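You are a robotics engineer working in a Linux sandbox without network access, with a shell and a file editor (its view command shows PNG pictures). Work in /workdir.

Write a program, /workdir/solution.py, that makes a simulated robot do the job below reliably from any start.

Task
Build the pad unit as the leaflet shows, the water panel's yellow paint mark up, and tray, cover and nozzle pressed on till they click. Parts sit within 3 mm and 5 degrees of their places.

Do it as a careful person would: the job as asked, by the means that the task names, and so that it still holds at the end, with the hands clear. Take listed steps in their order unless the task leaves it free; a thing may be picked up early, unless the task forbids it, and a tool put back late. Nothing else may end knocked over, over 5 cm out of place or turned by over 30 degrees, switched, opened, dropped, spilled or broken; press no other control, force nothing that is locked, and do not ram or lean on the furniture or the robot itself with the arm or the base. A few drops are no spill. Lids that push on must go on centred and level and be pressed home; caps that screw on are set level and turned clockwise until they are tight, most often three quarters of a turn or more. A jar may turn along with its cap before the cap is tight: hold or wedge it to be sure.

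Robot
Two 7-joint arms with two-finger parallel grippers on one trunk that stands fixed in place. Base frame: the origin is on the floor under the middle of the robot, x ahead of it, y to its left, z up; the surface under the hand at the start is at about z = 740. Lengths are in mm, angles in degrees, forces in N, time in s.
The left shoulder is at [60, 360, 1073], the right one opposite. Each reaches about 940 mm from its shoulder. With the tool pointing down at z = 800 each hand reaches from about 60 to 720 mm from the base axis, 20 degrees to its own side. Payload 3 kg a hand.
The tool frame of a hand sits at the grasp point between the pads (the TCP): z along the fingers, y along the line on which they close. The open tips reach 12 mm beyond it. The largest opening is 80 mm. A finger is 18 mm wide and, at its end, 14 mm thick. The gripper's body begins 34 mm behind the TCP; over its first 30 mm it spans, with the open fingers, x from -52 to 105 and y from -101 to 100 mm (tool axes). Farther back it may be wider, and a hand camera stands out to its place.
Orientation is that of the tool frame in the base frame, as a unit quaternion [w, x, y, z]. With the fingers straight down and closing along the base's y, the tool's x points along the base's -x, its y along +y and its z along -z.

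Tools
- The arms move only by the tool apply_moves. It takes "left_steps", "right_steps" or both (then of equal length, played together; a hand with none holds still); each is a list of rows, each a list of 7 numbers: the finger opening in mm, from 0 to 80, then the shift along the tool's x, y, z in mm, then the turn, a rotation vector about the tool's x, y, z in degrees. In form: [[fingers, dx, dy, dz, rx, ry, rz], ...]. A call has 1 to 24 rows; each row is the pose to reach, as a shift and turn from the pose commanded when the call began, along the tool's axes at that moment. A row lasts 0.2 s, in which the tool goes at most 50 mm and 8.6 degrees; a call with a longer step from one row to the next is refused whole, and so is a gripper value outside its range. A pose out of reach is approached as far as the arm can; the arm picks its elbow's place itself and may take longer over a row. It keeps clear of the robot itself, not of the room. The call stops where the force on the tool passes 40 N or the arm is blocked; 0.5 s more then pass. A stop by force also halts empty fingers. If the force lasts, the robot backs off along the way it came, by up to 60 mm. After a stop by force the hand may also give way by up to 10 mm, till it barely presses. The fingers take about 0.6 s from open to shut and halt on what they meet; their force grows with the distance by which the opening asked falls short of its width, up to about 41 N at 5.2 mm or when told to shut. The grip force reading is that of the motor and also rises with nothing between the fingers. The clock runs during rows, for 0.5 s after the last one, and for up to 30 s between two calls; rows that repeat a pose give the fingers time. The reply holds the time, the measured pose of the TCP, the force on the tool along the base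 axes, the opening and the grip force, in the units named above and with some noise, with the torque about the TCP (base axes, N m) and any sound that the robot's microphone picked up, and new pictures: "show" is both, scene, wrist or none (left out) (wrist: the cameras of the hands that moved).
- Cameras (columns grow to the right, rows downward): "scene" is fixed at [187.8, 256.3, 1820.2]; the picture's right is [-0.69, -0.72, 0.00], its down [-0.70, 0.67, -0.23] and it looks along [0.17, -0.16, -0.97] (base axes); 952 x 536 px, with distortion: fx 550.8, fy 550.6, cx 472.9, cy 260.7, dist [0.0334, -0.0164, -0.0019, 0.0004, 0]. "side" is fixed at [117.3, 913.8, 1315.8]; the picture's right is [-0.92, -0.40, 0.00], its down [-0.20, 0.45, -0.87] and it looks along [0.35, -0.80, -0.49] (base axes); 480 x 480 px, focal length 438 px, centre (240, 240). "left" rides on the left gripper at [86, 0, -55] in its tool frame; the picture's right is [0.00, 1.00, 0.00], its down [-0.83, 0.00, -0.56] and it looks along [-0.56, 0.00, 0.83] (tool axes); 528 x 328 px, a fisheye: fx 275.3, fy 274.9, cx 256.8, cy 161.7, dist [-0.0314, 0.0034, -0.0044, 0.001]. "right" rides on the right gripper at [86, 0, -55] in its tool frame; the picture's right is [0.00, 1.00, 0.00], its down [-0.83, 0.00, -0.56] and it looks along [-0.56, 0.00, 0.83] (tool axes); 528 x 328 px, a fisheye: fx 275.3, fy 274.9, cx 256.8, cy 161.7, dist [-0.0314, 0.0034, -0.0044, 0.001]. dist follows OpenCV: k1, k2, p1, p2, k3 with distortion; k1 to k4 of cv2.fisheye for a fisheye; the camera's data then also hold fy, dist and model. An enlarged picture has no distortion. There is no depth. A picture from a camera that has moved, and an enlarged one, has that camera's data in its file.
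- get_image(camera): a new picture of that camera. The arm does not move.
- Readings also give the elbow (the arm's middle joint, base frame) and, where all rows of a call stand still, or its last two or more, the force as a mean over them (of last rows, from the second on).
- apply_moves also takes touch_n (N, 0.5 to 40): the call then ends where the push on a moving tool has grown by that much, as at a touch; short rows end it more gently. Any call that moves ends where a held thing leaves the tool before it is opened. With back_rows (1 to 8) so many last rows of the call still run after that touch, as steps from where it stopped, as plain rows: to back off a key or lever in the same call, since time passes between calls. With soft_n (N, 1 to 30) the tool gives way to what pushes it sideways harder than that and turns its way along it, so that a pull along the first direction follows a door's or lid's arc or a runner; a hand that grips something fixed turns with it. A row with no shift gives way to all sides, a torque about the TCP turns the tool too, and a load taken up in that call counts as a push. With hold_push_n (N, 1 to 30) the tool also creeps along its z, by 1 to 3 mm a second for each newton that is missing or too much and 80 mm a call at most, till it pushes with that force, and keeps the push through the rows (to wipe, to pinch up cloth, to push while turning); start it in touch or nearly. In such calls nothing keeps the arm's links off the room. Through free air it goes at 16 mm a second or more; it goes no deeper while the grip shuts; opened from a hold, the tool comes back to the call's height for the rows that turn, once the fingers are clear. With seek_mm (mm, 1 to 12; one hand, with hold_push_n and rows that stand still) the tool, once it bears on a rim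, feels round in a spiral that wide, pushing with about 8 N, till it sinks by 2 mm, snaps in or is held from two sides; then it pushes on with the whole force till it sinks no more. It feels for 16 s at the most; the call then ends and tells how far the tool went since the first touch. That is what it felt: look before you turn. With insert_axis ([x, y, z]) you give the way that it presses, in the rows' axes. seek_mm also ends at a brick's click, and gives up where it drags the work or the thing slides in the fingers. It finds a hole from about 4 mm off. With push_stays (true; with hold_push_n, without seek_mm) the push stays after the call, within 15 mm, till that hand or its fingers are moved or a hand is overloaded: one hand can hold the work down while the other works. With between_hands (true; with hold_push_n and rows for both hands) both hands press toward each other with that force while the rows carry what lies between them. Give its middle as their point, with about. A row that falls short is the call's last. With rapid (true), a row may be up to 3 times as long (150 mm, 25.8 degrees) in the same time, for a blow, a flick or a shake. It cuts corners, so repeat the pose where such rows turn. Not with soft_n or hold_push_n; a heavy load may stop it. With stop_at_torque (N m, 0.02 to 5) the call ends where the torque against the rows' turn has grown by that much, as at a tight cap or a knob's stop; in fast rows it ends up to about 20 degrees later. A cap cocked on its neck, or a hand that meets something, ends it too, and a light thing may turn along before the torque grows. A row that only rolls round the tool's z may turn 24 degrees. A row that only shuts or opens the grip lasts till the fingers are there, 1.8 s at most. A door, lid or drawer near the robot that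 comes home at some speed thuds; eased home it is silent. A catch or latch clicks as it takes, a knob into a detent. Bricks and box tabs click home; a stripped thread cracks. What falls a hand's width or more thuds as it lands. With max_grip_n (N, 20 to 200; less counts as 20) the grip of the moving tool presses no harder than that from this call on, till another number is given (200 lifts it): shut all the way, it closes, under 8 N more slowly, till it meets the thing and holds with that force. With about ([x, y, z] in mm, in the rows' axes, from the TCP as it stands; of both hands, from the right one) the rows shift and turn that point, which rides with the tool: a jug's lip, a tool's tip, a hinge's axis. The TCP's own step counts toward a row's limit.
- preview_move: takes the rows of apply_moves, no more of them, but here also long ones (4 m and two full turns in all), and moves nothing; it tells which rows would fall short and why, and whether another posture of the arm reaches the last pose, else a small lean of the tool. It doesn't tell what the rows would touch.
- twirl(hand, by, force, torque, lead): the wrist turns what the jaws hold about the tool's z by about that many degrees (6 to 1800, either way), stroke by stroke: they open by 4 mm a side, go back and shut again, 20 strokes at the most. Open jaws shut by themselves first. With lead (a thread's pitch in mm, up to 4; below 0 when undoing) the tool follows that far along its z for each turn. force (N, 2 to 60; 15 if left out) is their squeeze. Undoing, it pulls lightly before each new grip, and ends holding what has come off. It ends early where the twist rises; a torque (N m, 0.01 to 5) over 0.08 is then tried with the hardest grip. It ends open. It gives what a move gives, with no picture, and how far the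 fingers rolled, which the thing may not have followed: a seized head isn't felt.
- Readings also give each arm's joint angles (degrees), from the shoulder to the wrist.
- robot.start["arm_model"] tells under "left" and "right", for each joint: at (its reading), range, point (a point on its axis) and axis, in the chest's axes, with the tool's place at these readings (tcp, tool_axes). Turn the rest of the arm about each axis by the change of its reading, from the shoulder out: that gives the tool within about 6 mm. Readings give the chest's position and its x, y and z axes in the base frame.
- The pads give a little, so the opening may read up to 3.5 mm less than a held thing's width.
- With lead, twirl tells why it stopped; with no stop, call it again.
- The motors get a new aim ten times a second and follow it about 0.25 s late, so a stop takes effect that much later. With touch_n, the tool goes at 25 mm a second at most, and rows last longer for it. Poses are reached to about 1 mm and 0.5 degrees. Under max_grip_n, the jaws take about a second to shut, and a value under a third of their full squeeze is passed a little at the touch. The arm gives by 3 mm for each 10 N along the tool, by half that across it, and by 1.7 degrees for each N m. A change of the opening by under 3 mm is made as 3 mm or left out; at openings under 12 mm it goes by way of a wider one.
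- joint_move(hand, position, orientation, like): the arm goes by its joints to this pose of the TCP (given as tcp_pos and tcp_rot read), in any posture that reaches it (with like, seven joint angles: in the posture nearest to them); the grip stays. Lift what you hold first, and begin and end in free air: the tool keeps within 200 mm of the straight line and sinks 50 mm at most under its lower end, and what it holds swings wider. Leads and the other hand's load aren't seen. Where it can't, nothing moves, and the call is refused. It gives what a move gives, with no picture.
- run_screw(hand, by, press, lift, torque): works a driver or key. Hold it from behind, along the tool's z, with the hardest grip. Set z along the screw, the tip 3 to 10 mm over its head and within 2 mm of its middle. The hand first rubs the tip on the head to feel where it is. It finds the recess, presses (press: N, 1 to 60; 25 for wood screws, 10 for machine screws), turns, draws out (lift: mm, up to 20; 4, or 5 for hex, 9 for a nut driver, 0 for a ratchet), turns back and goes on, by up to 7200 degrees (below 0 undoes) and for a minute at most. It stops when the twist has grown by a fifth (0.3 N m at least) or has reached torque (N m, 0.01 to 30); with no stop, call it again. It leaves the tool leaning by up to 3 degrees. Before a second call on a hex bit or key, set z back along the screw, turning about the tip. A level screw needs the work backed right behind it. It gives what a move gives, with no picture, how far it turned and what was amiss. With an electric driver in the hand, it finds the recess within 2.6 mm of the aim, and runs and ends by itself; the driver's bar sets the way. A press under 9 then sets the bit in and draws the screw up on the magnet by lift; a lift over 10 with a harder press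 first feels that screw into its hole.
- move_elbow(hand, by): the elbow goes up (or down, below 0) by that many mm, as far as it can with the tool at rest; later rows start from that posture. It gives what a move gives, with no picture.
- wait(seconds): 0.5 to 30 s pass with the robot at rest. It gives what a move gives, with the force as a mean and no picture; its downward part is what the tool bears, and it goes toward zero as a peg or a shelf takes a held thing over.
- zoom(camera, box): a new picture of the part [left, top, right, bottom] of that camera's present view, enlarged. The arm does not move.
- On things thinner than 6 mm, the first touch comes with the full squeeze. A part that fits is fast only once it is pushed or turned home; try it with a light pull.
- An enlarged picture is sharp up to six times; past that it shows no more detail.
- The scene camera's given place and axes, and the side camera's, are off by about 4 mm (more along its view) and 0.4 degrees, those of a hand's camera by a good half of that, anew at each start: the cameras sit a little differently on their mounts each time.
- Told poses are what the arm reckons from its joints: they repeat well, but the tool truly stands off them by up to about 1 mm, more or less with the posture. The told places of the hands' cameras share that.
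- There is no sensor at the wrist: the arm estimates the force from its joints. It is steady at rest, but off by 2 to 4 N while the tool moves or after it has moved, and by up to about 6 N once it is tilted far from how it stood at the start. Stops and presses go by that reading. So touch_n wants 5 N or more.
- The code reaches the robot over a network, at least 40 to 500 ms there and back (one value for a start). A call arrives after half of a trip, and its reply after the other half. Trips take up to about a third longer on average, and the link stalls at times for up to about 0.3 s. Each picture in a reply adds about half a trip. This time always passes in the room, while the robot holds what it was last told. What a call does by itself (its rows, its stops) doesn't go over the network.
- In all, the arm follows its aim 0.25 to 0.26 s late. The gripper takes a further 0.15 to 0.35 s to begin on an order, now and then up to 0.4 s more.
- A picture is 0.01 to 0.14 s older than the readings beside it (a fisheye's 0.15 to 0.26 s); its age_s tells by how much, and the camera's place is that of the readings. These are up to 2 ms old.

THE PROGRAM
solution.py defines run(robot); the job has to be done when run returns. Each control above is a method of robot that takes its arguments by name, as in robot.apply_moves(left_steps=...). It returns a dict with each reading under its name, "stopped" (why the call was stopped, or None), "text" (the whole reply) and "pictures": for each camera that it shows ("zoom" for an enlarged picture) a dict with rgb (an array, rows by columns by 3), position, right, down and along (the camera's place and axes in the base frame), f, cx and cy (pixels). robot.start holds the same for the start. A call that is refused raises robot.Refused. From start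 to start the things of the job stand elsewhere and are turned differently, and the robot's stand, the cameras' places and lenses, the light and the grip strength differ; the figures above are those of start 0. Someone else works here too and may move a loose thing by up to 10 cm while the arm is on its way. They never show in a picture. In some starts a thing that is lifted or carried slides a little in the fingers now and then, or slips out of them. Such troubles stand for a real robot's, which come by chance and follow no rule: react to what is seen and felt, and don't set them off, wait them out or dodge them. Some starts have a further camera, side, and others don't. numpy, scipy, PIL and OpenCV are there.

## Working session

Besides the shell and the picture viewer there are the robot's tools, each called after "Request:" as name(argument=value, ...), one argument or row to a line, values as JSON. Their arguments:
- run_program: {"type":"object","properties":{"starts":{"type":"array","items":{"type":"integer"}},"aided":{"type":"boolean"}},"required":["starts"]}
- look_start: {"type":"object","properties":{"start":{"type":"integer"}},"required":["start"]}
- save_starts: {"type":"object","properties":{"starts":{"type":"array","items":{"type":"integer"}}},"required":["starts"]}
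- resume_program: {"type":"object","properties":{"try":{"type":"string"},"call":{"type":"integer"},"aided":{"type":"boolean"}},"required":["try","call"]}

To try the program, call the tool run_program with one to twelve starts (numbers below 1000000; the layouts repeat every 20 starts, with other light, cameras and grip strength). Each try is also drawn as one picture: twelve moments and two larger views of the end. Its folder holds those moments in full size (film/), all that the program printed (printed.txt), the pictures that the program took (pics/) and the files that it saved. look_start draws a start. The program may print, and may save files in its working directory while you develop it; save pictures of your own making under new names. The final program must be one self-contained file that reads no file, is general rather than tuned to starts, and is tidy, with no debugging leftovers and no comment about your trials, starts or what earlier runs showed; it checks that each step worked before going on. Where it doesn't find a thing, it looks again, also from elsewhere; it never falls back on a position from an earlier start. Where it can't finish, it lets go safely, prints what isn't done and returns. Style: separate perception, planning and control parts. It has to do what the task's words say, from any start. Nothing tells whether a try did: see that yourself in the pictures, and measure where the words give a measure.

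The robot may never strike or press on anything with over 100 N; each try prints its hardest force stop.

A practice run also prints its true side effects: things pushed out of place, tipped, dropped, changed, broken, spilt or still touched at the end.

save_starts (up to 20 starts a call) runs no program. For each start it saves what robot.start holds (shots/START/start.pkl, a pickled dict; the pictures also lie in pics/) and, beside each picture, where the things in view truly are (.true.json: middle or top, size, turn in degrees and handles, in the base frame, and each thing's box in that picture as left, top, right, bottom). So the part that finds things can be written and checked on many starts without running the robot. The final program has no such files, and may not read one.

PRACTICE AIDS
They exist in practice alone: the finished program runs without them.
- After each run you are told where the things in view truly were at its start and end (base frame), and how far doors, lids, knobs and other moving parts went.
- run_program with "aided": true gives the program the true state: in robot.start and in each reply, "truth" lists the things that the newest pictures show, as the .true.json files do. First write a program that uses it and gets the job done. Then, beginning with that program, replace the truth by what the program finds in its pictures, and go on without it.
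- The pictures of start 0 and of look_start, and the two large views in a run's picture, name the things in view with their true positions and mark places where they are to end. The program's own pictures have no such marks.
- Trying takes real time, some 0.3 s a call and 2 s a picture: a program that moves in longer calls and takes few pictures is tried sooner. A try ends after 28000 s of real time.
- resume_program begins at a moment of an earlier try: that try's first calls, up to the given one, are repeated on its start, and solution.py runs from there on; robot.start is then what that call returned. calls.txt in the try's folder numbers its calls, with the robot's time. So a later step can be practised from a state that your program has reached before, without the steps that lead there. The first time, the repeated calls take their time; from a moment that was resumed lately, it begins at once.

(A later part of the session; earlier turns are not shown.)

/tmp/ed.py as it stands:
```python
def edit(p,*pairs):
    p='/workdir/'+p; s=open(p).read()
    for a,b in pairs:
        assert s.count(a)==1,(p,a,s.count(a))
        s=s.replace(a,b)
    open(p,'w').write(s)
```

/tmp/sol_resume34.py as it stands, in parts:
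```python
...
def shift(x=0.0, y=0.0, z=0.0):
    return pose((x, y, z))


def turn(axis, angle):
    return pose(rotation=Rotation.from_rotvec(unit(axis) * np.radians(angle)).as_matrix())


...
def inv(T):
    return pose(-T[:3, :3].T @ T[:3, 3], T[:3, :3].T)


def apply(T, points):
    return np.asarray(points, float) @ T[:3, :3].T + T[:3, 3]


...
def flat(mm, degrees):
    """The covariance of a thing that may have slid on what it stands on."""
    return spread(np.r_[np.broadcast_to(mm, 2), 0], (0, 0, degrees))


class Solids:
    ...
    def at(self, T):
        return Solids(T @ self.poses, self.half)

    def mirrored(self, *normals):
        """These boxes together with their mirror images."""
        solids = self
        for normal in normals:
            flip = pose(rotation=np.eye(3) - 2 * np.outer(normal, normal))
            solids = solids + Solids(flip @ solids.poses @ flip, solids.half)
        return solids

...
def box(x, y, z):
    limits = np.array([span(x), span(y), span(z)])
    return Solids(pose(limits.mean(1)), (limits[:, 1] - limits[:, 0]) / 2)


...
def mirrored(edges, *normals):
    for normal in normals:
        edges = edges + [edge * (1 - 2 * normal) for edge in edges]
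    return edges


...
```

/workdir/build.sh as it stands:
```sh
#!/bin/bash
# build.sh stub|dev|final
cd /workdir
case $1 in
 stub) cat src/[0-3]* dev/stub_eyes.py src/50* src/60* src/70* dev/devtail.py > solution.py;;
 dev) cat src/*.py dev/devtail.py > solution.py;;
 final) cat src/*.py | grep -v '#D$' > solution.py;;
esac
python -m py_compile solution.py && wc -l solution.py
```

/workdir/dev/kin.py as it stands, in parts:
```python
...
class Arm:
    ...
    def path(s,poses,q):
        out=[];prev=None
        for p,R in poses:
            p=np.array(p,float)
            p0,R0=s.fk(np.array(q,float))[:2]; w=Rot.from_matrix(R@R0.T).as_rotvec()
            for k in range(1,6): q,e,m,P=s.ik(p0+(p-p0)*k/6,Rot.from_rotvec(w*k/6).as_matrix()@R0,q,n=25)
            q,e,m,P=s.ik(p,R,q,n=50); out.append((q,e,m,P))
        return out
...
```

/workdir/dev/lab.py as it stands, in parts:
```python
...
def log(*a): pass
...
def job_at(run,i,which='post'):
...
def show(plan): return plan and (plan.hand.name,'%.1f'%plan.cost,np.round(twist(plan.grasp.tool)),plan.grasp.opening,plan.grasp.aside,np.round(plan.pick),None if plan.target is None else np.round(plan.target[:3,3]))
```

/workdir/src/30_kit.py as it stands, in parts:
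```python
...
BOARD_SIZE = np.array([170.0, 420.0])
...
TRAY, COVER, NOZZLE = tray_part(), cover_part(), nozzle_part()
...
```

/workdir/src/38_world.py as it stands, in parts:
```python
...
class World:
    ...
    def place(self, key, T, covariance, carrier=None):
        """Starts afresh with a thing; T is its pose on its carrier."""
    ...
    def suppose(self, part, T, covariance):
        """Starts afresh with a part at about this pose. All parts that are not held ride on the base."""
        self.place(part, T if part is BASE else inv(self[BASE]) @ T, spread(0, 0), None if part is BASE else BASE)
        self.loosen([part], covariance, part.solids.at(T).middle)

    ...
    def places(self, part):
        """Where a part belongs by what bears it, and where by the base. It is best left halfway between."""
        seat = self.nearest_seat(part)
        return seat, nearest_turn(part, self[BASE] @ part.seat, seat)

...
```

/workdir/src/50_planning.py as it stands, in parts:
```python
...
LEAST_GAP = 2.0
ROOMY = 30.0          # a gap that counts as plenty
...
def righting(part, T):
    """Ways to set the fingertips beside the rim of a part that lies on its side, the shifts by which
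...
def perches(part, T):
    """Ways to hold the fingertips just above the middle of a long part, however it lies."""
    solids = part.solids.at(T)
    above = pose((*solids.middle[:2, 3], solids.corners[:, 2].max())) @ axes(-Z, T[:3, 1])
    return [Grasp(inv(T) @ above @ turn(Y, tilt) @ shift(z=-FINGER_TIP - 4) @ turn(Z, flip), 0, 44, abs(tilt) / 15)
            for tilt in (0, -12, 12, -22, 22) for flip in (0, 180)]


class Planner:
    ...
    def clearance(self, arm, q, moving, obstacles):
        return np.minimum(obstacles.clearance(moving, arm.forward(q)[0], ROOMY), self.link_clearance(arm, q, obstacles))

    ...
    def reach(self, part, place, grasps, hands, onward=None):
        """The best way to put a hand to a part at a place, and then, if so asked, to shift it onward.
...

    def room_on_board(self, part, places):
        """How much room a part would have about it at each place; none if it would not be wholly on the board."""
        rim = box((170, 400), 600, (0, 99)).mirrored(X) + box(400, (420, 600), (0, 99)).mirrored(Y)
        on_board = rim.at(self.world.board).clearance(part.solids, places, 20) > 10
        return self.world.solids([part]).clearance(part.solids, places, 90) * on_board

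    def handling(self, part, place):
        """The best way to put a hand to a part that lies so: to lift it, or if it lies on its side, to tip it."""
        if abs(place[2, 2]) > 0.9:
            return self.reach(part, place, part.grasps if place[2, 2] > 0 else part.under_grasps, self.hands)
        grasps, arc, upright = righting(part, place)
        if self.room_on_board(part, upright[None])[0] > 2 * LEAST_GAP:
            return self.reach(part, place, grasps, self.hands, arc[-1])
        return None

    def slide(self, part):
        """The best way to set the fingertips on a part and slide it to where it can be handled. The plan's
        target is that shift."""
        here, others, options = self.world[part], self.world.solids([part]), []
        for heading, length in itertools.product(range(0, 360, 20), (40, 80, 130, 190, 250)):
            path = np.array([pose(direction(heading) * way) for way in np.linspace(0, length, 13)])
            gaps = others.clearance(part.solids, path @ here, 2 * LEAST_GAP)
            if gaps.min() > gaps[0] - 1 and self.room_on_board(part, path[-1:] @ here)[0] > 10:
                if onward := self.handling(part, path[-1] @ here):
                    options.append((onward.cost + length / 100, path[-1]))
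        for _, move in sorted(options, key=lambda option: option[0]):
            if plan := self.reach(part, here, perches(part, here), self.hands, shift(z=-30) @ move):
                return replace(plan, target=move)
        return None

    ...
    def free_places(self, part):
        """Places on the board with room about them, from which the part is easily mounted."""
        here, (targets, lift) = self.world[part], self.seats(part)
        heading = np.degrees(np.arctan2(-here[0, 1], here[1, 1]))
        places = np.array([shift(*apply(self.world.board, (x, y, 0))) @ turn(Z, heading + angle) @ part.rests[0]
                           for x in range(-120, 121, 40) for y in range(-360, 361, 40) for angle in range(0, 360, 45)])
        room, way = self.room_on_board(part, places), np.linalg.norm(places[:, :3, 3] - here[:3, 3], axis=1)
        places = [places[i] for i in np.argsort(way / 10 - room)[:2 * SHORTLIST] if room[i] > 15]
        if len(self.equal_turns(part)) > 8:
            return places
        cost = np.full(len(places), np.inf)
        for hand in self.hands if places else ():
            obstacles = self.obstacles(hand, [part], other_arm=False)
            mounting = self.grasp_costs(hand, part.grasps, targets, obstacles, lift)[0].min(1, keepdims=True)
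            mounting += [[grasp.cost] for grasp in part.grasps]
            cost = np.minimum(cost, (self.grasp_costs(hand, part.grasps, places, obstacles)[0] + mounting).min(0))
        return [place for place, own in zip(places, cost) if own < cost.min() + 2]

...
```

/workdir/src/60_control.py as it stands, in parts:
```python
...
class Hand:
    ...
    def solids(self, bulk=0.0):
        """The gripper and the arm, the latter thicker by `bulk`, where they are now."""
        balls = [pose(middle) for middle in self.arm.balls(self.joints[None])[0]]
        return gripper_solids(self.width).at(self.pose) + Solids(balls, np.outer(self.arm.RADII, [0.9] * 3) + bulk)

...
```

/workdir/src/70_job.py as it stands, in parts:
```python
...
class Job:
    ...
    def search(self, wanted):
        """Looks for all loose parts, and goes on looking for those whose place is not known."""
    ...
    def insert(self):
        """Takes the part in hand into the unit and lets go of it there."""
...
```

```bash
cd /workdir && export OMP_NUM_THREADS=1 && cat > /tmp/t4.py <<'EOF'
exec(open('dev/lab.py').read())
import re
part=TRAY
for run,b,yaw in (('035_start97',(-128,41),141),('035_start44',(-78,-99),6),('035_start99',(-69,-25),199),('035_start98',(-96,-84),192)):
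    for l in open('runs/'+run+'/log.txt'):
        m=re.search(r' #(\d+) ',l)
        if m: last=int(m[1])
        if ' plan tray' in l: break
    job=job_at(run,last); W=job.world; P=job.planner
    T=shift(*apply(W.board,(*b,0)))@turn(Z,yaw)@part.rests[2]; W.suppose(part,T,flat(1,1))
    print(run,np.round(T[:3,3]),np.round(T[:3,2],2),'perch',show(P.reach(part,T,perches(part,T),job.hands)))
    for x in (-140,-120,-100,-80,-60,-40):
        row=[]
        for y in (-250,-150,-50,50,150,250):
            T=shift(*apply(W.board,(x,y,0)))@turn(Z,yaw)@part.rests[2]; g,arc,up=righting(part,T)
            p=P.reach(part,T,g,job.hands,arc[-1])
            row.append('%3d %3d %s'%(P.room_on_board(part,T[None])[0],P.room_on_board(part,up[None])[0],'Y' if p else '-'))
        print(x,' | '.join(row))
EOF
python /tmp/t4.py
```

```text
035_start97 [432. -15. 787.] [-0.8  0.6  0.2] perch ('left', '1.7', array([-54.,  -1.,  -9., 142.,   0., 110.]), 44, 0.0, array([ 45.,  13.,   0., 127.,  -0.,  40.,   6.]), None)
-140   0   0 Y |   0   0 Y |   0   0 Y |   0   0 Y |   0   0 Y |   0   0 Y
-120   0   0 Y |   0   0 Y |   0   0 Y |   0   0 Y |   0   0 Y |   0   0 Y
-100   0   0 Y |   0   0 Y |   0   0 Y |   0   0 Y |   0   0 Y |   0   0 Y
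-80   0 -25 Y |   0 -34 Y |   0 -34 Y |   0 -34 Y |   0  11 Y |   0 -11 Y
-60   0 -34 Y |   0 -34 - |   0 -34 - |   0 -39 - |   0  -3 Y |   0 -26 Y
-40 -38 -34 - | -34 -34 - | -34 -34 - | -29 -44 - |  -4 -11 Y | -10 -27 Y
035_start44 [ 426. -167.  787.] [1.  0.1 0.2] perch ('left', '1.8', array([-55.,   2., -10.,  -0., 104.,  -0.]), 44, 0.0, array([ 57.,  24.,   0., 109.,  -0.,  47.,  63.]), None)
-140   0   0 Y |   0   0 Y |   0   0 Y |   0   0 Y |   0   0 Y |   0   0 Y
-120   0   0 Y |   0   0 Y |   0   0 Y |   0   0 Y |   0   0 Y |   0   0 Y
-100   5   0 Y |  23   0 Y |  28   0 Y |  19   0 Y | -10   0 Y | -11   0 Y
-80 -13   0 Y |   3   0 Y |   9   0 Y |   0   0 Y | -11   0 Y | -11   0 Y
-60 -30  13 Y |  -8  30 Y |  -9  33 Y |  -7  29 Y | -11  -9 Y | -11  -9 Y
-40 -30  -2 Y | -13  14 Y | -10  19 Y | -13   9 Y | -11  -9 Y | -11  -9 Y
035_start99 [338.  -2. 787.] [-0.9 -0.3  0.2] perch ('right', '1.9', array([-55.,   2., -10., 142.,   0., 110.]), 44, 0.0, array([ 50.,   2.,   0., 142.,   0.,  36.,  31.]), None)
-140   0   0 Y |   0   0 Y |   0   0 Y |   0   0 Y |   0   0 Y |   0   0 Y
-120   0 -27 Y |   0   1 Y |   0  21 Y |   0  21 Y |   0 -10 Y |   0 -10 Y
-100   0 -29 Y |   0  -5 Y |   0   8 Y |   0   8 Y |   0 -10 Y |   0 -10 Y
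-80 -28 -29 Y | -11 -11 Y |  21 -11 Y |  21 -11 Y |  -8 -11 Y | -10 -10 Y
-60 -29 -29 Y | -14 -14 Y |   2 -31 Y |   2 -31 Y | -10 -31 Y | -10 -10 Y
-40 -29 -29 Y | -11 -33 - | -17 -34 - | -17 -34 - | -17 -39 - | -11 -10 Y
035_start98 [410.  -9. 787.] [-0.9 -0.2  0.2] perch ('right', '1.7', array([-55.,   2., -10., 142.,   0., 110.]), 44, 0.0, array([ 43.,   8.,   0., 134.,  -0.,  38.,  31.]), None)
-140   0   4 Y |   0  19 Y |   0  11 Y |   0   7 Y |   0  -4 Y |   0  -9 Y
-120   0 -15 Y |   0   0 Y |   0  -8 Y |   0  -1 Y |   0  -9 Y |   0  -9 Y
-100   1 -29 Y |  17 -10 Y |  12 -17 Y |   0  -5 Y |  -1  -9 Y | -10  -9 Y
-80 -16 -29 Y |  -1 -17 Y |  -6 -19 Y |  -9  -6 Y | -10  -9 Y | -10  -9 Y
-60 -29 -29 Y | -17 -19 Y | -16 -18 Y | -13 -18 Y | -10 -18 Y | -11  -9 Y
-40 -29 -29 Y | -16 -25 - | -16 -34 - | -11 -34 - | -10 -28 - | -11  -9 Y
```

```bash
cd /workdir && export OMP_NUM_THREADS=1 && cat > /tmp/e4.py <<'EOF'
import sys,re; sys.path.insert(0,'dev'); from ed import edit
s=open('src/50_planning.py').read()
a=s.index("    def room_on_board(self, part, places):"); b=s.index("    def handling(self, part, place):")
s=s[:a]+'''    def has_room(self, part, place, gap):
        """Tells whether a part would lie safely on the board at a place, with this gap about it."""
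        middle = apply(inv(self.world.board) @ place, part.solids.middle[:3, 3])
        room = self.world.solids([part]).clearance(part.solids, place[None], ROOMY)[0]
        return room > gap and (np.abs(middle[:2]) < BOARD_SIZE - 22).all()

'''+s[b:]
open('src/50_planning.py','w').write(s)
edit('src/50_planning.py',
("""        if self.room_on_board(part, upright[None])[0] > 2 * LEAST_GAP:
            return self.reach(part, place, grasps, self.hands, arc[-1])
        return None
""","""        return self.reach(part, place, grasps, self.hands, arc[-1]) if self.has_room(part, upright, LEAST_GAP) else None
"""),
("range(0, 360, 20), (40, 80, 130, 190, 250))","range(0, 360, 10), (20, 40, 60, 90, 130, 190, 250))"),
("self.room_on_board(part, path[-1:] @ here)[0] > 10:","self.has_room(part, path[-1] @ here, 3 * LEAST_GAP):"),
("""        room, way = self.room_on_board(part, places), np.linalg.norm(places[:, :3, 3] - here[:3, 3], axis=1)
""","""        rim = box((170, 400), 600, (0, 99)).mirrored(X) + box(400, (420, 600), (0, 99)).mirrored(Y)
        on_board = rim.at(self.world.board).clearance(part.solids, places, 20) > 10
        room = self.world.solids([part]).clearance(part.solids, places, 90) * on_board
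        way = np.linalg.norm(places[:, :3, 3] - here[:3, 3], axis=1)
"""))
EOF
python /tmp/e4.py; (timeout 570 python /tmp/mc2.py 0 9 > /tmp/mc2_0.txt 2>&1 & timeout 570 python /tmp/mc2.py 1 9 > /tmp/mc2_1.txt 2>&1; wait); cat /tmp/mc2_?.txt | wc -l; cat /tmp/mc2_?.txt | sed -E 's/.*\] [0-9]+ //; s/@90./ /' | sort | uniq -c | sort -rn; cat /tmp/mc2_?.txt | grep -v "ok$" | head -30
```

```text
180
     49 ok
     48 turn  ok
     17 tip ok
      8 aside ok
      6 tip aside ok
      5 tip(edge 0) ok
      5 slide60/5s turn  ok
      5 slide40/5s tip(edge 0) ok
      5 slide40/10s tip ok
      4 slide40/5s tip ok
      3 slide40/5s turn  ok
      3 slide40/10s turn  ok
      3 slide20/10s tip ok
      2 slide90/5s ok
      2 slide40/5s tip aside ok
      2 slide40/10s tip(edge 0) ok
      2 slide20/5s tip(edge 0) ok
      2 slide20/10s tip(edge 0) ok
      1 slide60/5s tip ok
      1 slide60/5s ok
      1 slide60/10s turn  ok
      1 slide60/10s tip ok
      1 slide40/5s tip slide60/5s ok
      1 slide40/10s tip aside ok
      1 slide20/5s tip ok
      1 slide20/10s tip slide60/5s ok
      1 slide20/10s tip aside ok
```

```bash
cd /workdir && export OMP_NUM_THREADS=1 && sed -i 's/BOARD_SIZE - 22/BOARD_SIZE - ROOMY/' src/50_planning.py; (timeout 500 python /tmp/mc2.py 0 9 > /tmp/mc2_0.txt 2>&1 & timeout 500 python /tmp/mc2.py 1 9 > /tmp/mc2_1.txt 2>&1; wait); cat /tmp/mc2_?.txt | wc -l; cat /tmp/mc2_?.txt | grep -v "ok$" | head; for r in 035_start44 035_start95; do grep -B9 -A6 "fingers met" runs/$r/log.txt | grep -v "in view\|distinction\|ends " | cut -c1-190; echo; done
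```

```text
180
349   418 #70 follow 0.88:14*,0.88:9,0.88:3 s cover 0.88 d0.3/0.1 T-B[ 1.7 -0.2 -0.6] y0.0 t0
350   418 #71 follow 0.80:16*,0.80:10,0.81:4 s tray 0.80 d0.6/0.0 T-B[-0.1 -0.2 -0.6] y97.0 t0
351   418 #72 follow 0.84:7*,0.84:-1,0.84:-6 s nozzle 0.84 d0.1/0.0 T-B[-0.1 -0.5 -0.4] y87.0 t90
351   418 plan tray ('left', '5.5', array([  0.,  20.,   1., 127., 127.,   0.]), 80, array([  28.,   30.,   33.,  111.,  -23.,   45., -189.]), array([ 540., -115., 1091.]))
356   428 follow left 3 10.5s 162.0 want [  28   30   33  111  -23   45 -189] off 1.3
358   429 #73 follow 0.80:18*,0.80:13,0.80:7 l tray 0.80 d0.3/0.2 T-B[ 0.2 -0.4 -0.7] y97.0 t0
358   429 moved by 0.8
361   436 TROUBLE the fingers met something on the way to a part
366   446 follow left 4 8.3s 162.0 want [-28 -32   0 131   0  81 -28] off 0.3
368   447 #74 follow 0.88:18*,0.88:10,0.88:4 s cover 0.88 d0.0/0.0 T-B[ 1.2 -0.  -0.6] y0.0 t0
369   447 #75 follow 0.00:0,0.00:-3,0.00:-6 NONE s tray 0.24 d6.5/0.1 T-B[-8.3 69.  -0.7] y97.0 t0
370   447 #76 follow 0.83:6*,0.83:-1,0.83:-7 s nozzle 0.83 d0.0/0.0 T-B[ 0.1 -0.6 -0.4] y87.0 t90
372   447 #77 identify s tray 0.86 d2.5/0.7 T-B[-0.3  0.2  0.2] y97.0 t0

281   443 #61 follow 0.90:16*,0.90:11,0.90:5 s cover 0.90 d0.2/0.1 T-B[-0.7  0.3 -0. ] y0.0 t0
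282   443 #62 follow 0.72:5*,0.74:-0,0.74:-7 s tray 0.72 d0.2/0.1 T-B[ 0.1 -0.2 -1. ] y-90.0 t0
283   443 #63 follow 0.83:3*,0.83:-3,0.84:-8 s nozzle 0.83 d0.3/0.0 T-B[ 0.3 -0.8 -0.3] y-147.0 t90
283   443 plan tray ('left', '3.9', array([  0.,  20.,   1., 127., 127.,   0.]), 80, array([ 47.,  16.,   0., 127.,   1.,  36., -44.]), array([ 590.,  -66., 1090.]))
286   452 follow left 3 8.9s 75.0 want [ 47  16   0 127   1  36 -44] off 1.7
288   453 #64 follow 0.84:23*,0.84:17,0.84:11 l tray 0.84 d0.1/0.1 T-B[ 0.1 -0.1 -1. ] y-90.0 t0
288   453 moved by 0.3
291   461 TROUBLE the fingers met something on the way to a part
296   472 follow left 3 7.6s 72.0 want [-28 -32   0 131   0  81 -28] off 0.3
298   473 #65 follow 0.89:19*,0.90:11,0.90:5 s cover 0.89 d0.0/0.0 T-B[-0.9  0.7 -0. ] y0.0 t0
299   473 #66 follow 0.00:0,0.00:-3,0.00:-6 NONE s tray 0.15 d11.1/0.6 T-B[-14.3 -80.8  -1. ] y-90.0 t0
300   473 #67 follow 0.82:4*,0.81:-4,0.84:-8 s nozzle 0.82 d0.0/0.0 T-B[ 0.3 -0.9 -0.2] y-147.0 t90
302   473 #68 identify s tray 0.81 d6.5/0.5 T-B[-0.3  0.   0.2] y-90.0 t0
```

```bash
cd /workdir && export OMP_NUM_THREADS=1 && ./build.sh final && python dev/unused.py; awk 'length>120{print FILENAME": "FNR}' solution.py; ./build.sh dev
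```

```text
2517 solution.py
undefined set()
2605 solution.py
```

Request:
run_program(
  starts=[101,102,103,104,105,106,107,108,109,110,111,112],
  aided=true,
)

```text
start 101: the program ran to its end; ended at 673 s after 452 calls; force stops 0; side effects: none; picture: runs/038_start101/film.png
truly, at the start (base frame, mm): drain strainer middle [398.0, -201.0, 764.0], turned -165.0 degrees; short pad frame middle [529.0, 357.0, 780.0], turned -90.0 degrees; small water panel middle [530.0, -280.0, 878.0], turned -35.0 degrees; black water tray middle [474.0, -12.0, 777.0], turned -97.0 degrees; splash cover middle [555.0, 357.0, 765.0], turned 0.0 degrees; feed nozzle middle [471.0, -180.0, 762.0], turned -66.0 degrees; pad leaflet middle [868.0, 298.0, 873.0], turned -85.0 degrees; drain base middle [590.0, 35.0, 804.0], turned -90.0 degrees; blue work t-shirt middle [758.0, -458.0, 788.0], its own corners (two of the hem, then the upper outer ends) [[749.0, -365.0, 749.0], [777.0, -469.0, 746.0], [628.0, -378.0, 756.0], [817.0, -389.0, 745.0]], the middle of its top edge [725.0, -567.0, 749.0], 12% lying open; pad kit board middle [530.0, 80.0, 761.0], turned -90.0 degrees; white laundry tote middle [735.0, -466.0, 777.0], turned -180.0 degrees
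truly, at the end (base frame, mm): drain strainer middle [589.0, 36.0, 770.0], turned -150.0 degrees; short pad frame middle [589.0, 36.0, 933.0], turned -90.0 degrees; small water panel middle [590.0, 36.0, 938.0], turned -90.0 degrees; black water tray middle [589.0, 36.0, 1065.0], turned -90.0 degrees; splash cover middle [589.0, 36.0, 1096.0], turned -90.0 degrees; feed nozzle middle [589.0, 36.0, 1117.0], turned 89.0 degrees
The pad unit is built.

start 102: the program ran to its end; ended at 599 s after 499 calls; force stops 0; side effects: none; picture: runs/038_start102/film.png
truly, at the start (base frame, mm): drain strainer middle [486.0, -315.0, 764.0], turned 78.0 degrees; short pad frame middle [579.0, 207.0, 780.0], turned -90.0 degrees; small water panel middle [580.0, -430.0, 878.0], turned -37.0 degrees; black water tray middle [448.0, -145.0, 777.0], turned -85.0 degrees; splash cover middle [605.0, 207.0, 765.0], turned 0.0 degrees; feed nozzle middle [565.0, -12.0, 762.0], turned 179.0 degrees; drain base middle [640.0, -115.0, 804.0], turned -90.0 degrees; pad kit board middle [580.0, -70.0, 761.0], turned -90.0 degrees; pad leaflet middle [916.0, 32.0, 873.0], turned -81.0 degrees
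truly, at the end (base frame, mm): drain strainer middle [640.0, -115.0, 770.0], turned 138.0 degrees; short pad frame middle [639.0, -115.0, 933.0], turned -90.0 degrees; small water panel middle [640.0, -115.0, 938.0], turned -90.0 degrees; black water tray middle [639.0, -115.0, 1065.0], turned -90.0 degrees; splash cover middle [639.0, -115.0, 1096.0], turned -90.0 degrees; feed nozzle middle [639.0, -115.0, 1117.0], turned 90.0 degrees
The pad unit is built.

start 103: the program ran to its end; ended at 785 s after 450 calls; force stops 0; side effects: none; picture: runs/038_start103/film.png
truly, at the start (base frame, mm): drain strainer middle [491.0, -212.0, 764.0], turned -103.0 degrees; short pad frame middle [529.0, 357.0, 780.0], turned -90.0 degrees; small water panel middle [530.0, -280.0, 878.0], turned -32.0 degrees; black water tray middle [430.0, 35.0, 777.0], turned -90.0 degrees; splash cover middle [555.0, 357.0, 765.0], turned 0.0 degrees; feed nozzle middle [513.0, -92.0, 762.0], turned -69.0 degrees; drain base middle [590.0, 35.0, 804.0], turned -90.0 degrees; pad kit board middle [530.0, 80.0, 761.0], turned -90.0 degrees; blue work t-shirt middle [758.0, -458.0, 788.0], its own corners (two of the hem, then the upper outer ends) [[749.0, -365.0, 749.0], [777.0, -469.0, 746.0], [628.0, -378.0, 756.0], [817.0, -389.0, 745.0]], the middle of its top edge [725.0, -567.0, 749.0], 12% lying open; pad leaflet middle [861.0, 260.0, 873.0], turned -80.0 degrees; white laundry tote middle [735.0, -466.0, 777.0], turned -180.0 degrees
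truly, at the end (base frame, mm): drain strainer middle [590.0, 36.0, 770.0], turned -152.0 degrees; short pad frame middle [591.0, 35.0, 933.0], turned -90.0 degrees; small water panel middle [591.0, 34.0, 938.0], turned -90.0 degrees; black water tray middle [591.0, 35.0, 1065.0], turned -90.0 degrees; splash cover middle [591.0, 35.0, 1096.0], turned -90.0 degrees; feed nozzle middle [591.0, 35.0, 1117.0], turned 78.0 degrees
Trouble: the tray slipped out of the fingers.
The pad unit is built.

start 104: the program ran to its end; ended at 849 s after 549 calls; force stops 0; side effects: none; picture: runs/038_start104/film.png
truly, at the start (base frame, mm): drain strainer middle [528.0, -350.0, 764.0], turned 52.0 degrees; short pad frame middle [479.0, 207.0, 780.0], turned -90.0 degrees; small water panel middle [480.0, -430.0, 878.0], turned -28.0 degrees; black water tray middle [378.0, -150.0, 777.0], turned 97.0 degrees; splash cover middle [505.0, 207.0, 765.0], turned 0.0 degrees; feed nozzle middle [466.0, -132.0, 762.0], turned 87.0 degrees; drain base middle [540.0, -115.0, 804.0], turned -90.0 degrees; pad kit board middle [480.0, -70.0, 761.0], turned -90.0 degrees; pad leaflet middle [837.0, 97.0, 873.0], turned -86.0 degrees
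truly, at the end (base frame, mm): drain strainer middle [541.0, -114.0, 770.0], turned 64.0 degrees; short pad frame middle [541.0, -114.0, 933.0], turned -90.0 degrees; small water panel middle [540.0, -115.0, 938.0], turned -90.0 degrees; black water tray middle [541.0, -114.0, 1065.0], turned -90.0 degrees; splash cover middle [541.0, -114.0, 1096.0], turned -90.0 degrees; feed nozzle middle [541.0, -114.0, 1117.0], turned 90.0 degrees
Trouble: the panel did not sit well.
The pad unit is built.

start 105: the program ran to its end; ended at 544 s after 433 calls; force stops 0; side effects: none; picture: runs/038_start105/film.png
truly, at the start (base frame, mm): drain strainer middle [414.0, -208.0, 764.0], turned 7.0 degrees; short pad frame middle [479.0, 307.0, 780.0], turned -90.0 degrees; small water panel middle [480.0, -330.0, 878.0], turned -64.0 degrees; black water tray middle [349.0, -38.0, 777.0], turned 102.0 degrees; splash cover middle [505.0, 307.0, 765.0], turned 0.0 degrees; feed nozzle middle [369.0, -264.0, 762.0], turned -73.0 degrees; pad leaflet middle [832.0, 147.0, 873.0], turned -99.0 degrees; drain base middle [540.0, -15.0, 804.0], turned -90.0 degrees; blue work t-shirt middle [708.0, -508.0, 788.0], its own corners (two of the hem, then the upper outer ends) [[699.0, -415.0, 749.0], [727.0, -518.0, 746.0], [578.0, -427.0, 756.0], [767.0, -439.0, 745.0]], the middle of its top edge [676.0, -617.0, 749.0], 12% lying open; pad kit board middle [480.0, 30.0, 761.0], turned -90.0 degrees; white laundry tote middle [685.0, -516.0, 777.0], turned -180.0 degrees
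truly, at the end (base frame, mm): drain strainer middle [540.0, -14.0, 770.0], turned 58.0 degrees; short pad frame middle [540.0, -13.0, 933.0], turned -90.0 degrees; small water panel middle [539.0, -13.0, 938.0], turned -90.0 degrees; black water tray middle [540.0, -13.0, 1065.0], turned -90.0 degrees; splash cover middle [540.0, -13.0, 1096.0], turned -90.0 degrees; feed nozzle middle [540.0, -13.0, 1117.0], turned 90.0 degrees
The pad unit is built.

start 106: the program ran to its end; ended at 592 s after 483 calls; force stops 0; side effects: none; picture: runs/038_start106/film.png
truly, at the start (base frame, mm): drain strainer middle [298.0, -209.0, 764.0], turned -23.0 degrees; short pad frame middle [429.0, 357.0, 780.0], turned -90.0 degrees; small water panel middle [430.0, -280.0, 878.0], turned -40.0 degrees; black water tray middle [330.0, 35.0, 777.0], turned -90.0 degrees; splash cover middle [455.0, 357.0, 765.0], turned 0.0 degrees; feed nozzle middle [393.0, -139.0, 762.0], turned 38.0 degrees; drain base middle [490.0, 35.0, 804.0], turned -90.0 degrees; pad kit board middle [430.0, 80.0, 761.0], turned -90.0 degrees; pad leaflet middle [725.0, 214.0, 873.0], turned -93.0 degrees; blue work t-shirt middle [658.0, -458.0, 788.0], its own corners (two of the hem, then the upper outer ends) [[649.0, -365.0, 749.0], [677.0, -469.0, 746.0], [528.0, -378.0, 756.0], [717.0, -389.0, 745.0]], the middle of its top edge [625.0, -567.0, 749.0], 12% lying open
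truly, at the end (base frame, mm): drain strainer middle [491.0, 35.0, 770.0], turned -14.0 degrees; short pad frame middle [491.0, 35.0, 933.0], turned -90.0 degrees; small water panel middle [491.0, 36.0, 938.0], turned 90.0 degrees; black water tray middle [491.0, 35.0, 1065.0], turned -90.0 degrees; splash cover middle [491.0, 35.0, 1096.0], turned -90.0 degrees; feed nozzle middle [491.0, 35.0, 1117.0], turned 90.0 degrees
Trouble: the fingers met something on the way to a part.
The pad unit is built.

start 107: the program ran to its end; ended at 664 s after 443 calls; force stops 0; side effects: none; picture: runs/038_start107/film.png
truly, at the start (base frame, mm): drain strainer middle [464.0, -275.0, 764.0], turned -105.0 degrees; short pad frame middle [529.0, 257.0, 780.0], turned -90.0 degrees; small water panel middle [530.0, -380.0, 878.0], turned -31.0 degrees; black water tray middle [430.0, -65.0, 777.0], turned -90.0 degrees; splash cover middle [555.0, 257.0, 765.0], turned 0.0 degrees; feed nozzle middle [560.0, -312.0, 762.0], turned -16.0 degrees; drain base middle [590.0, -65.0, 804.0], turned -90.0 degrees; pad kit board middle [530.0, -20.0, 761.0], turned -90.0 degrees; blue work t-shirt middle [758.0, -558.0, 788.0], its own corners (two of the hem, then the upper outer ends) [[749.0, -464.0, 749.0], [777.0, -568.0, 746.0], [628.0, -477.0, 756.0], [817.0, -489.0, 745.0]], the middle of its top edge [726.0, -667.0, 749.0], 12% lying open; white laundry tote middle [735.0, -566.0, 777.0], turned -180.0 degrees
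truly, at the end (base frame, mm): drain strainer middle [591.0, -66.0, 770.0], turned -75.0 degrees; short pad frame middle [591.0, -65.0, 933.0], turned -90.0 degrees; small water panel middle [590.0, -66.0, 938.0], turned -90.0 degrees; black water tray middle [591.0, -65.0, 1065.0], turned -90.0 degrees; splash cover middle [591.0, -65.0, 1096.0], turned -90.0 degrees; feed nozzle middle [591.0, -65.0, 1117.0], turned 90.0 degrees
The pad unit is built.

start 108: the program ran to its end; ended at 613 s after 478 calls; force stops 0; side effects: none; picture: runs/038_start108/film.png
truly, at the start (base frame, mm): drain strainer middle [564.0, -323.0, 764.0], turned 104.0 degrees; short pad frame middle [529.0, 257.0, 780.0], turned -90.0 degrees; small water panel middle [530.0, -380.0, 878.0], turned -34.0 degrees; black water tray middle [430.0, -65.0, 777.0], turned -90.0 degrees; splash cover middle [555.0, 257.0, 765.0], turned 0.0 degrees; feed nozzle middle [473.0, -232.0, 762.0], turned 66.0 degrees; pad kit board middle [530.0, -20.0, 761.0], turned -90.0 degrees; drain base middle [590.0, -65.0, 804.0], turned -90.0 degrees; blue work t-shirt middle [758.0, -558.0, 788.0], its own corners (two of the hem, then the upper outer ends) [[749.0, -464.0, 749.0], [777.0, -568.0, 746.0], [628.0, -477.0, 756.0], [817.0, -489.0, 745.0]], the middle of its top edge [726.0, -667.0, 749.0], 12% lying open
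truly, at the end (base frame, mm): drain strainer middle [589.0, -66.0, 770.0], turned 164.0 degrees; short pad frame middle [590.0, -66.0, 933.0], turned -90.0 degrees; small water panel middle [590.0, -66.0, 938.0], turned -90.0 degrees; black water tray middle [590.0, -66.0, 1065.0], turned -90.0 degrees; splash cover middle [590.0, -66.0, 1096.0], turned 90.0 degrees; feed nozzle middle [590.0, -65.0, 1117.0], turned 90.0 degrees
Trouble: the cover slipped out of the fingers.
The pad unit is built.

start 109: the program ran to its end; ended at 609 s after 485 calls; force stops 0; side effects: none; picture: runs/038_start109/film.png
truly, at the start (base frame, mm): drain strainer middle [468.0, -330.0, 764.0], turned -101.0 degrees; short pad frame middle [429.0, 207.0, 780.0], turned -90.0 degrees; small water panel middle [430.0, -430.0, 878.0], turned -29.0 degrees; black water tray middle [370.0, -82.0, 777.0], turned 95.0 degrees; splash cover middle [455.0, 207.0, 765.0], turned 0.0 degrees; feed nozzle middle [316.0, -275.0, 762.0], turned 12.0 degrees; drain base middle [490.0, -115.0, 804.0], turned -90.0 degrees; pad kit board middle [430.0, -70.0, 761.0], turned -90.0 degrees; blue work t-shirt middle [658.0, -608.0, 788.0], its own corners (two of the hem, then the upper outer ends) [[649.0, -515.0, 749.0], [677.0, -618.0, 746.0], [528.0, -527.0, 756.0], [717.0, -539.0, 745.0]], the middle of its top edge [626.0, -717.0, 749.0], 12% lying open; white laundry tote middle [635.0, -616.0, 777.0], turned -180.0 degrees; pad leaflet middle [800.0, 21.0, 873.0], turned -101.0 degrees
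truly, at the end (base frame, mm): drain strainer middle [490.0, -116.0, 770.0], turned -51.0 degrees; short pad frame middle [491.0, -115.0, 933.0], turned -90.0 degrees; small water panel middle [490.0, -116.0, 938.0], turned -90.0 degrees; black water tray middle [491.0, -115.0, 1065.0], turned -90.0 degrees; splash cover middle [491.0, -115.0, 1096.0], turned -90.0 degrees; feed nozzle middle [491.0, -115.0, 1117.0], turned 90.0 degrees
The pad unit is built.

start 110: the program ran to its end; ended at 720 s after 445 calls; force stops 0; side effects: none; picture: runs/038_start110/film.png
truly, at the start (base frame, mm): drain strainer middle [514.0, -214.0, 764.0], turned 37.0 degrees; short pad frame middle [579.0, 307.0, 780.0], turned -90.0 degrees; small water panel middle [580.0, -330.0, 878.0], turned -32.0 degrees; black water tray middle [480.0, -15.0, 777.0], turned -90.0 degrees; splash cover middle [605.0, 307.0, 765.0], turned 0.0 degrees; feed nozzle middle [600.0, -259.0, 762.0], turned -70.0 degrees; drain base middle [640.0, -15.0, 804.0], turned -90.0 degrees; pad kit board middle [580.0, 30.0, 761.0], turned -90.0 degrees; pad leaflet middle [944.0, 179.0, 873.0], turned -74.0 degrees
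truly, at the end (base frame, mm): drain strainer middle [640.0, -14.0, 770.0], turned 87.0 degrees; short pad frame middle [640.0, -15.0, 933.0], turned -90.0 degrees; small water panel middle [639.0, -15.0, 938.0], turned -90.0 degrees; black water tray middle [640.0, -15.0, 1065.0], turned -90.0 degrees; splash cover middle [640.0, -15.0, 1096.0], turned -90.0 degrees; feed nozzle middle [640.0, -15.0, 1117.0], turned 90.0 degrees
The pad unit is built.

start 111: the program ran to its end; ended at 734 s after 478 calls; force stops 0; side effects: none; picture: runs/038_start111/film.png
truly, at the start (base frame, mm): drain strainer middle [349.0, -269.0, 764.0], turned 159.0 degrees; short pad frame middle [429.0, 307.0, 780.0], turned -90.0 degrees; small water panel middle [430.0, -330.0, 878.0], turned -41.0 degrees; black water tray middle [330.0, -15.0, 777.0], turned -90.0 degrees; splash cover middle [455.0, 307.0, 765.0], turned 0.0 degrees; feed nozzle middle [374.0, -218.0, 762.0], turned 16.0 degrees; drain base middle [490.0, -15.0, 804.0], turned -90.0 degrees; pad kit board middle [430.0, 30.0, 761.0], turned -90.0 degrees; blue work t-shirt middle [658.0, -508.0, 788.0], its own corners (two of the hem, then the upper outer ends) [[649.0, -415.0, 749.0], [677.0, -519.0, 746.0], [528.0, -428.0, 756.0], [717.0, -439.0, 745.0]], the middle of its top edge [625.0, -617.0, 749.0], 12% lying open; white laundry tote middle [635.0, -516.0, 777.0], turned -180.0 degrees
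truly, at the end (base frame, mm): drain strainer middle [490.0, -14.0, 770.0], turned -137.0 degrees; short pad frame middle [490.0, -13.0, 933.0], turned -90.0 degrees; small water panel middle [489.0, -14.0, 938.0], turned 90.0 degrees; black water tray middle [490.0, -13.0, 1065.0], turned -89.0 degrees; splash cover middle [490.0, -13.0, 1096.0], turned -90.0 degrees; feed nozzle middle [490.0, -13.0, 1117.0], turned 90.0 degrees
The pad unit is built.

start 112: the program ran to its end; ended at 895 s after 532 calls; force stops 0; side effects: none; picture: runs/038_start112/film.png
truly, at the start (base frame, mm): drain strainer middle [308.0, -264.0, 764.0], turned 61.0 degrees; short pad frame middle [429.0, 257.0, 780.0], turned -90.0 degrees; small water panel middle [430.0, -380.0, 878.0], turned -33.0 degrees; black water tray middle [330.0, -65.0, 777.0], turned -90.0 degrees; splash cover middle [455.0, 257.0, 765.0], turned 0.0 degrees; feed nozzle middle [462.0, -297.0, 762.0], turned 7.0 degrees; drain base middle [490.0, -65.0, 804.0], turned -90.0 degrees; pad kit board middle [430.0, -20.0, 761.0], turned -90.0 degrees
truly, at the end (base frame, mm): drain strainer middle [490.0, -65.0, 770.0], turned 48.0 degrees; short pad frame middle [490.0, -64.0, 933.0], turned -90.0 degrees; small water panel middle [490.0, -64.0, 938.0], turned -90.0 degrees; black water tray middle [490.0, -64.0, 1065.0], turned -90.0 degrees; splash cover middle [490.0, -64.0, 1096.0], turned -90.0 degrees; feed nozzle middle [490.0, -64.0, 1117.0], turned -150.0 degrees
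Trouble: the nozzle slipped out of the fingers.
Trouble: the nozzle slipped out of the fingers.
The pad unit is built.
```

```bash
cd /workdir && export OMP_NUM_THREADS=1 && ./build.sh final && python dev/unused.py; awk 'length>120{print FILENAME": "FNR}' solution.py; python -m py_compile solution.py && echo compiles; grep -nE "DEV|log\(|dev_|#D|open\(|pickle|truth|traceback|\bstart [0-9]|earlier run" solution.py | head; sed -n 1,36p solution.py; grep -n "print(" solution.py; sed -n '/    def handling/,/    def free_places/p' solution.py; sed -n '/    def find_anew/,/    # ---- Mounting/p' solution.py
```

```text
2517 solution.py
undefined set()
compiles
865:        red, green, blue = np.moveaxis(cv2.GaussianBlur(np.log(self.levels), (0, 0), blur), -1, 0)
870:        grey = cv2.GaussianBlur(np.log(self.levels).mean(2), (0, 0), max(0.7, 0.25 * scale))
1022:    evidence = (readings.weight @ np.log((1 + total) * (1 - readings.chance))
"""Builds the pad unit in the leaflet's order: strainer, frame, water panel, tray, cover, nozzle.

The file holds, in this order: geometry, the models of the kit and the robot, perception,
planning, control, and the steps of the job.
"""

import heapq
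import itertools
from contextlib import suppress
from dataclasses import dataclass, field, replace

import cv2
import numpy as np
from scipy import ndimage
from scipy.spatial.transform import Rotation


class Trouble(Exception):
    """Something did not go as it should; the step is begun afresh."""


class Slip(Trouble):
    """A part has slipped out of the fingers."""

    def __init__(self, part):
        super().__init__(f"the {part.name} slipped out of the fingers")
        self.part = part


class Refusal(Trouble):
    """A move cannot be made, and nothing has been touched."""


# ==================================================================================================
# Geometry. Poses are 4 x 4 matrices, lengths are in mm and angles in degrees.
# ==================================================================================================
2496:                print(f"Trouble: {trouble}.")
2506:            print("Not mounted:", ", ".join(part.name for part in ORDER if part not in self.world.mounted))
2511:            print("The pad unit is built.")
    def handling(self, part, place):
        """The best way to put a hand to a part that lies so: to lift it, or if it lies on its side, to tip it."""
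        if abs(place[2, 2]) > 0.9:
            return self.reach(part, place, part.grasps if place[2, 2] > 0 else part.under_grasps, self.hands)
        grasps, arc, upright = righting(part, place)
        return self.reach(part, place, grasps, self.hands, arc[-1]) if self.has_room(part, upright, LEAST_GAP) else None

    def slide(self, part):
        """The best way to set the fingertips on a part and slide it to where it can be handled. The plan's
        target is that shift."""
        here, others, options = self.world[part], self.world.solids([part]), []
        for heading, length in itertools.product(range(0, 360, 10), (20, 40, 60, 90, 130, 190, 250)):
            path = np.array([pose(direction(heading) * way) for way in np.linspace(0, length, 13)])
            gaps = others.clearance(part.solids, path @ here, 2 * LEAST_GAP)
            if gaps.min() > gaps[0] - 1 and self.has_room(part, path[-1] @ here, 3 * LEAST_GAP):
                if onward := self.handling(part, path[-1] @ here):
                    options.append((onward.cost + length / 100, path[-1]))
        for _, move in sorted(options, key=lambda option: option[0]):
            if plan := self.reach(part, here, perches(part, here), self.hands, shift(z=-30) @ move):
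                return replace(plan, target=move)
        return None

    def meeting(self, hand):
        """Where a hand best holds out its load, low over the board, for the other to take it from the
        opposite side; with the posture for that."""
        part, helper = hand.load, self.other(hand)
        spots = [apply(self.world.board, (x, 0, z)) * (1, 0, 1) + y * Y
                 for x in (-150, -100, -50) for y in (-150, 0, 150) for z in (150, 220, 300, 480)]
        places = np.array([pose(spot) @ turn(Z, yaw) @ axes(helper.side * Y, Z) @ turn(Z, roll)
                           for spot in spots for yaw in (-35, 0, 35) for roll in range(0, 360, 45)])
        obstacles = self.obstacles(hand, [part], other_arm=False)
        places = places[obstacles.clearance(part.solids, places, 2 * ROOMY) > ROOMY]
        (cost,), (postures,) = self.grasp_costs(hand, [hand.grasp], places, obstacles)
        cost += places[:, 2, 3] / 100
        best = cost.argsort()[:3 * SHORTLIST]
        cost = cost[best] + self.grasp_costs(helper, part.grasps[::3], places[best], obstacles)[0].min(0)
        if not np.isfinite(cost.min()):
            raise Trouble(f"the {part.name} cannot be handed over")
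        return places[best[cost.argmin()]], postures[best[cost.argmin()]]

    def free_places(self, part):
    def find_anew(self, part):
        self.world.forget(part)
        self.search(part)

    def make_room(self, part):
        """Slides a part that cannot be got at to where it has more room."""
        plan = part.rim and self.planner.slide(part)
        if not plan:
            self.eyes.disbelieve(part)
            raise Trouble(f"there is no room to grasp the {part.name}")
        hand = plan.hand
        if self.get_to(part, plan):
            if hand.feel([shift(z=-45) @ hand.aim], TOUCH, 2):
                hand.play([between(pose(), plan.target, share) @ hand.aim for share in np.linspace(0, 1, MAX_ROWS)],
                          hold_push_n=TOUCH)
            hand.line(shift(z=BACK_OFF) @ hand.aim)
            self.find_anew(part)

    def tip_upright(self, part, plan):
        """Tips a part that lies on its side back upright."""
        if self.get_to(part, plan):
            plan.hand.feel([step @ plan.hand.aim for step in righting(part, self.world[part])[1]], 1.5 * TOUCH)
            plan.hand.line(shift(z=BACK_OFF) @ plan.hand.aim)
            self.find_anew(part)

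    def turn_over(self, part, plan):
        """Passes a part that lies upside down from one hand to the other, and sets it down upright."""
        places = self.planner.free_places(part)
        if self.pick(part, plan, errand=True):
            hand, helper = plan.hand, self.planner.other(plan.hand)
            place, posture = self.planner.meeting(hand)
            self.travel(hand, place @ inv(hand.held), posture)
            onward = self.planner.transfer(part, part.grasps, [helper], places, SET_DOWN)
            self.pass_on(hand, onward)
            self.source = onward.target
            self.park(hand)
            self.put_down(helper, onward.target, onward.place)
            self.find_anew(part)

    def set_upright(self, part):
        """Does the next thing toward setting a fallen part upright."""
        plan = self.planner.handling(part, self.world[part])
        if not plan:
            self.make_room(part)
        elif self.world[part][2, 2] < 0:
            self.turn_over(part, plan)
        else:
            self.tip_upright(part, plan)

    def take(self, part):
        """Picks a part up in a grasp that serves to mount it, after moving it to a better place if need be."""
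        moves = 0
        for _ in range(7):
            if part.rim and not part.lies_as_usual(self.world[part]):
                self.set_upright(part)
                continue
            plan, aside = self.planner.transfer(part, part.grasps, self.hands, *self.planner.seats(part)), None
            if part.spare_grasps and (not plan or (plan.cost > AWKWARD and not moves)):
                places = self.planner.free_places(part)
                aside = self.planner.transfer(part, part.spare_grasps, self.hands, places, SET_DOWN)
            if aside and (not plan or aside.cost < plan.cost - 1):
                if self.pick(part, aside, errand=True):
                    self.put_down(aside.hand, aside.target, aside.place)
                    self.stays_put(aside.hand, part, 0)
                    moves += 1
            elif not plan:
                self.make_room(part)
            elif self.pick(part, plan):
                return
        raise Trouble(f"the {part.name} could not be picked up")

    # ---- Mounting ----
```

```bash
cd /workdir && export OMP_NUM_THREADS=1 && grep -A40 "TROUBLE the tray" runs/038_start103/log.txt | grep -E "upright|slide|plan tray|tray 0\.[6-9]" | head -4 | cut -c1-140; ./build.sh dev && python dev/resume.py 035_start90 66 tray
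```

```text
304   511 #68 identify s tray 0.82 d6.7/0.6 T-B[-0.2 -0.4  0.3] y-89.0 t0
304   511 #69 identify s tray 0.78 d6.7/0.6 T-B[-0.2 -0.3  0.3] y-89.0 t0
304   511 plan tray ('left', '4.0', array([  0.,  20.,   1., 127., 127.,   0.]), 80, array([ 40.,   8.,   0., 141.,   0.,  31., -50.]), arra
309   523 #70 follow 0.83:23*,0.83:18,0.83:12 l tray 0.83 d0.3/0.0 T-B[-0.  -0.2  0.2] y-89.0 t0
2605 solution.py
```

Request:
resume_program(
  try="035_start90",
  call=303,
  aided=true,
)

```text
start 90: the program ran to its end; ended at 1068 s after 462 calls; force stops 1, the hardest at 40 N; side effects: none; picture: runs/039_start90/film.png
truly, at the start (base frame, mm): drain strainer middle [514.0, -214.0, 764.0], turned 37.0 degrees; short pad frame middle [579.0, 307.0, 780.0], turned -90.0 degrees; small water panel middle [580.0, -330.0, 878.0], turned -32.0 degrees; black water tray middle [480.0, -15.0, 777.0], turned -90.0 degrees; splash cover middle [605.0, 307.0, 765.0], turned 0.0 degrees; feed nozzle middle [600.0, -259.0, 762.0], turned -70.0 degrees; drain base middle [640.0, -15.0, 804.0], turned -90.0 degrees; pad kit board middle [580.0, 30.0, 761.0], turned -90.0 degrees; pad leaflet middle [944.0, 179.0, 873.0], turned -74.0 degrees; red plug middle [674.0, 488.0, 747.0], turned -90.0 degrees
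truly, at the end (base frame, mm): drain strainer middle [640.0, -14.0, 770.0], turned 91.0 degrees; short pad frame middle [641.0, -14.0, 933.0], turned -90.0 degrees; small water panel middle [641.0, -14.0, 938.0], turned -90.0 degrees; black water tray middle [641.0, -14.0, 1065.0], turned -90.0 degrees; splash cover middle [641.0, -14.0, 1096.0], turned -90.0 degrees; feed nozzle middle [641.0, -14.0, 1117.0], turned 91.0 degrees
Trouble: the left hand was stopped: stopped in row 9 (left hand): the force on the tool passed its limit at 40 N (the readings are from after the stop); the commanded pose is now the measured one.
Trouble: the tray slipped out of the fingers.
Trouble: the nozzle slipped out of the fingers.
The pad unit is built.
```

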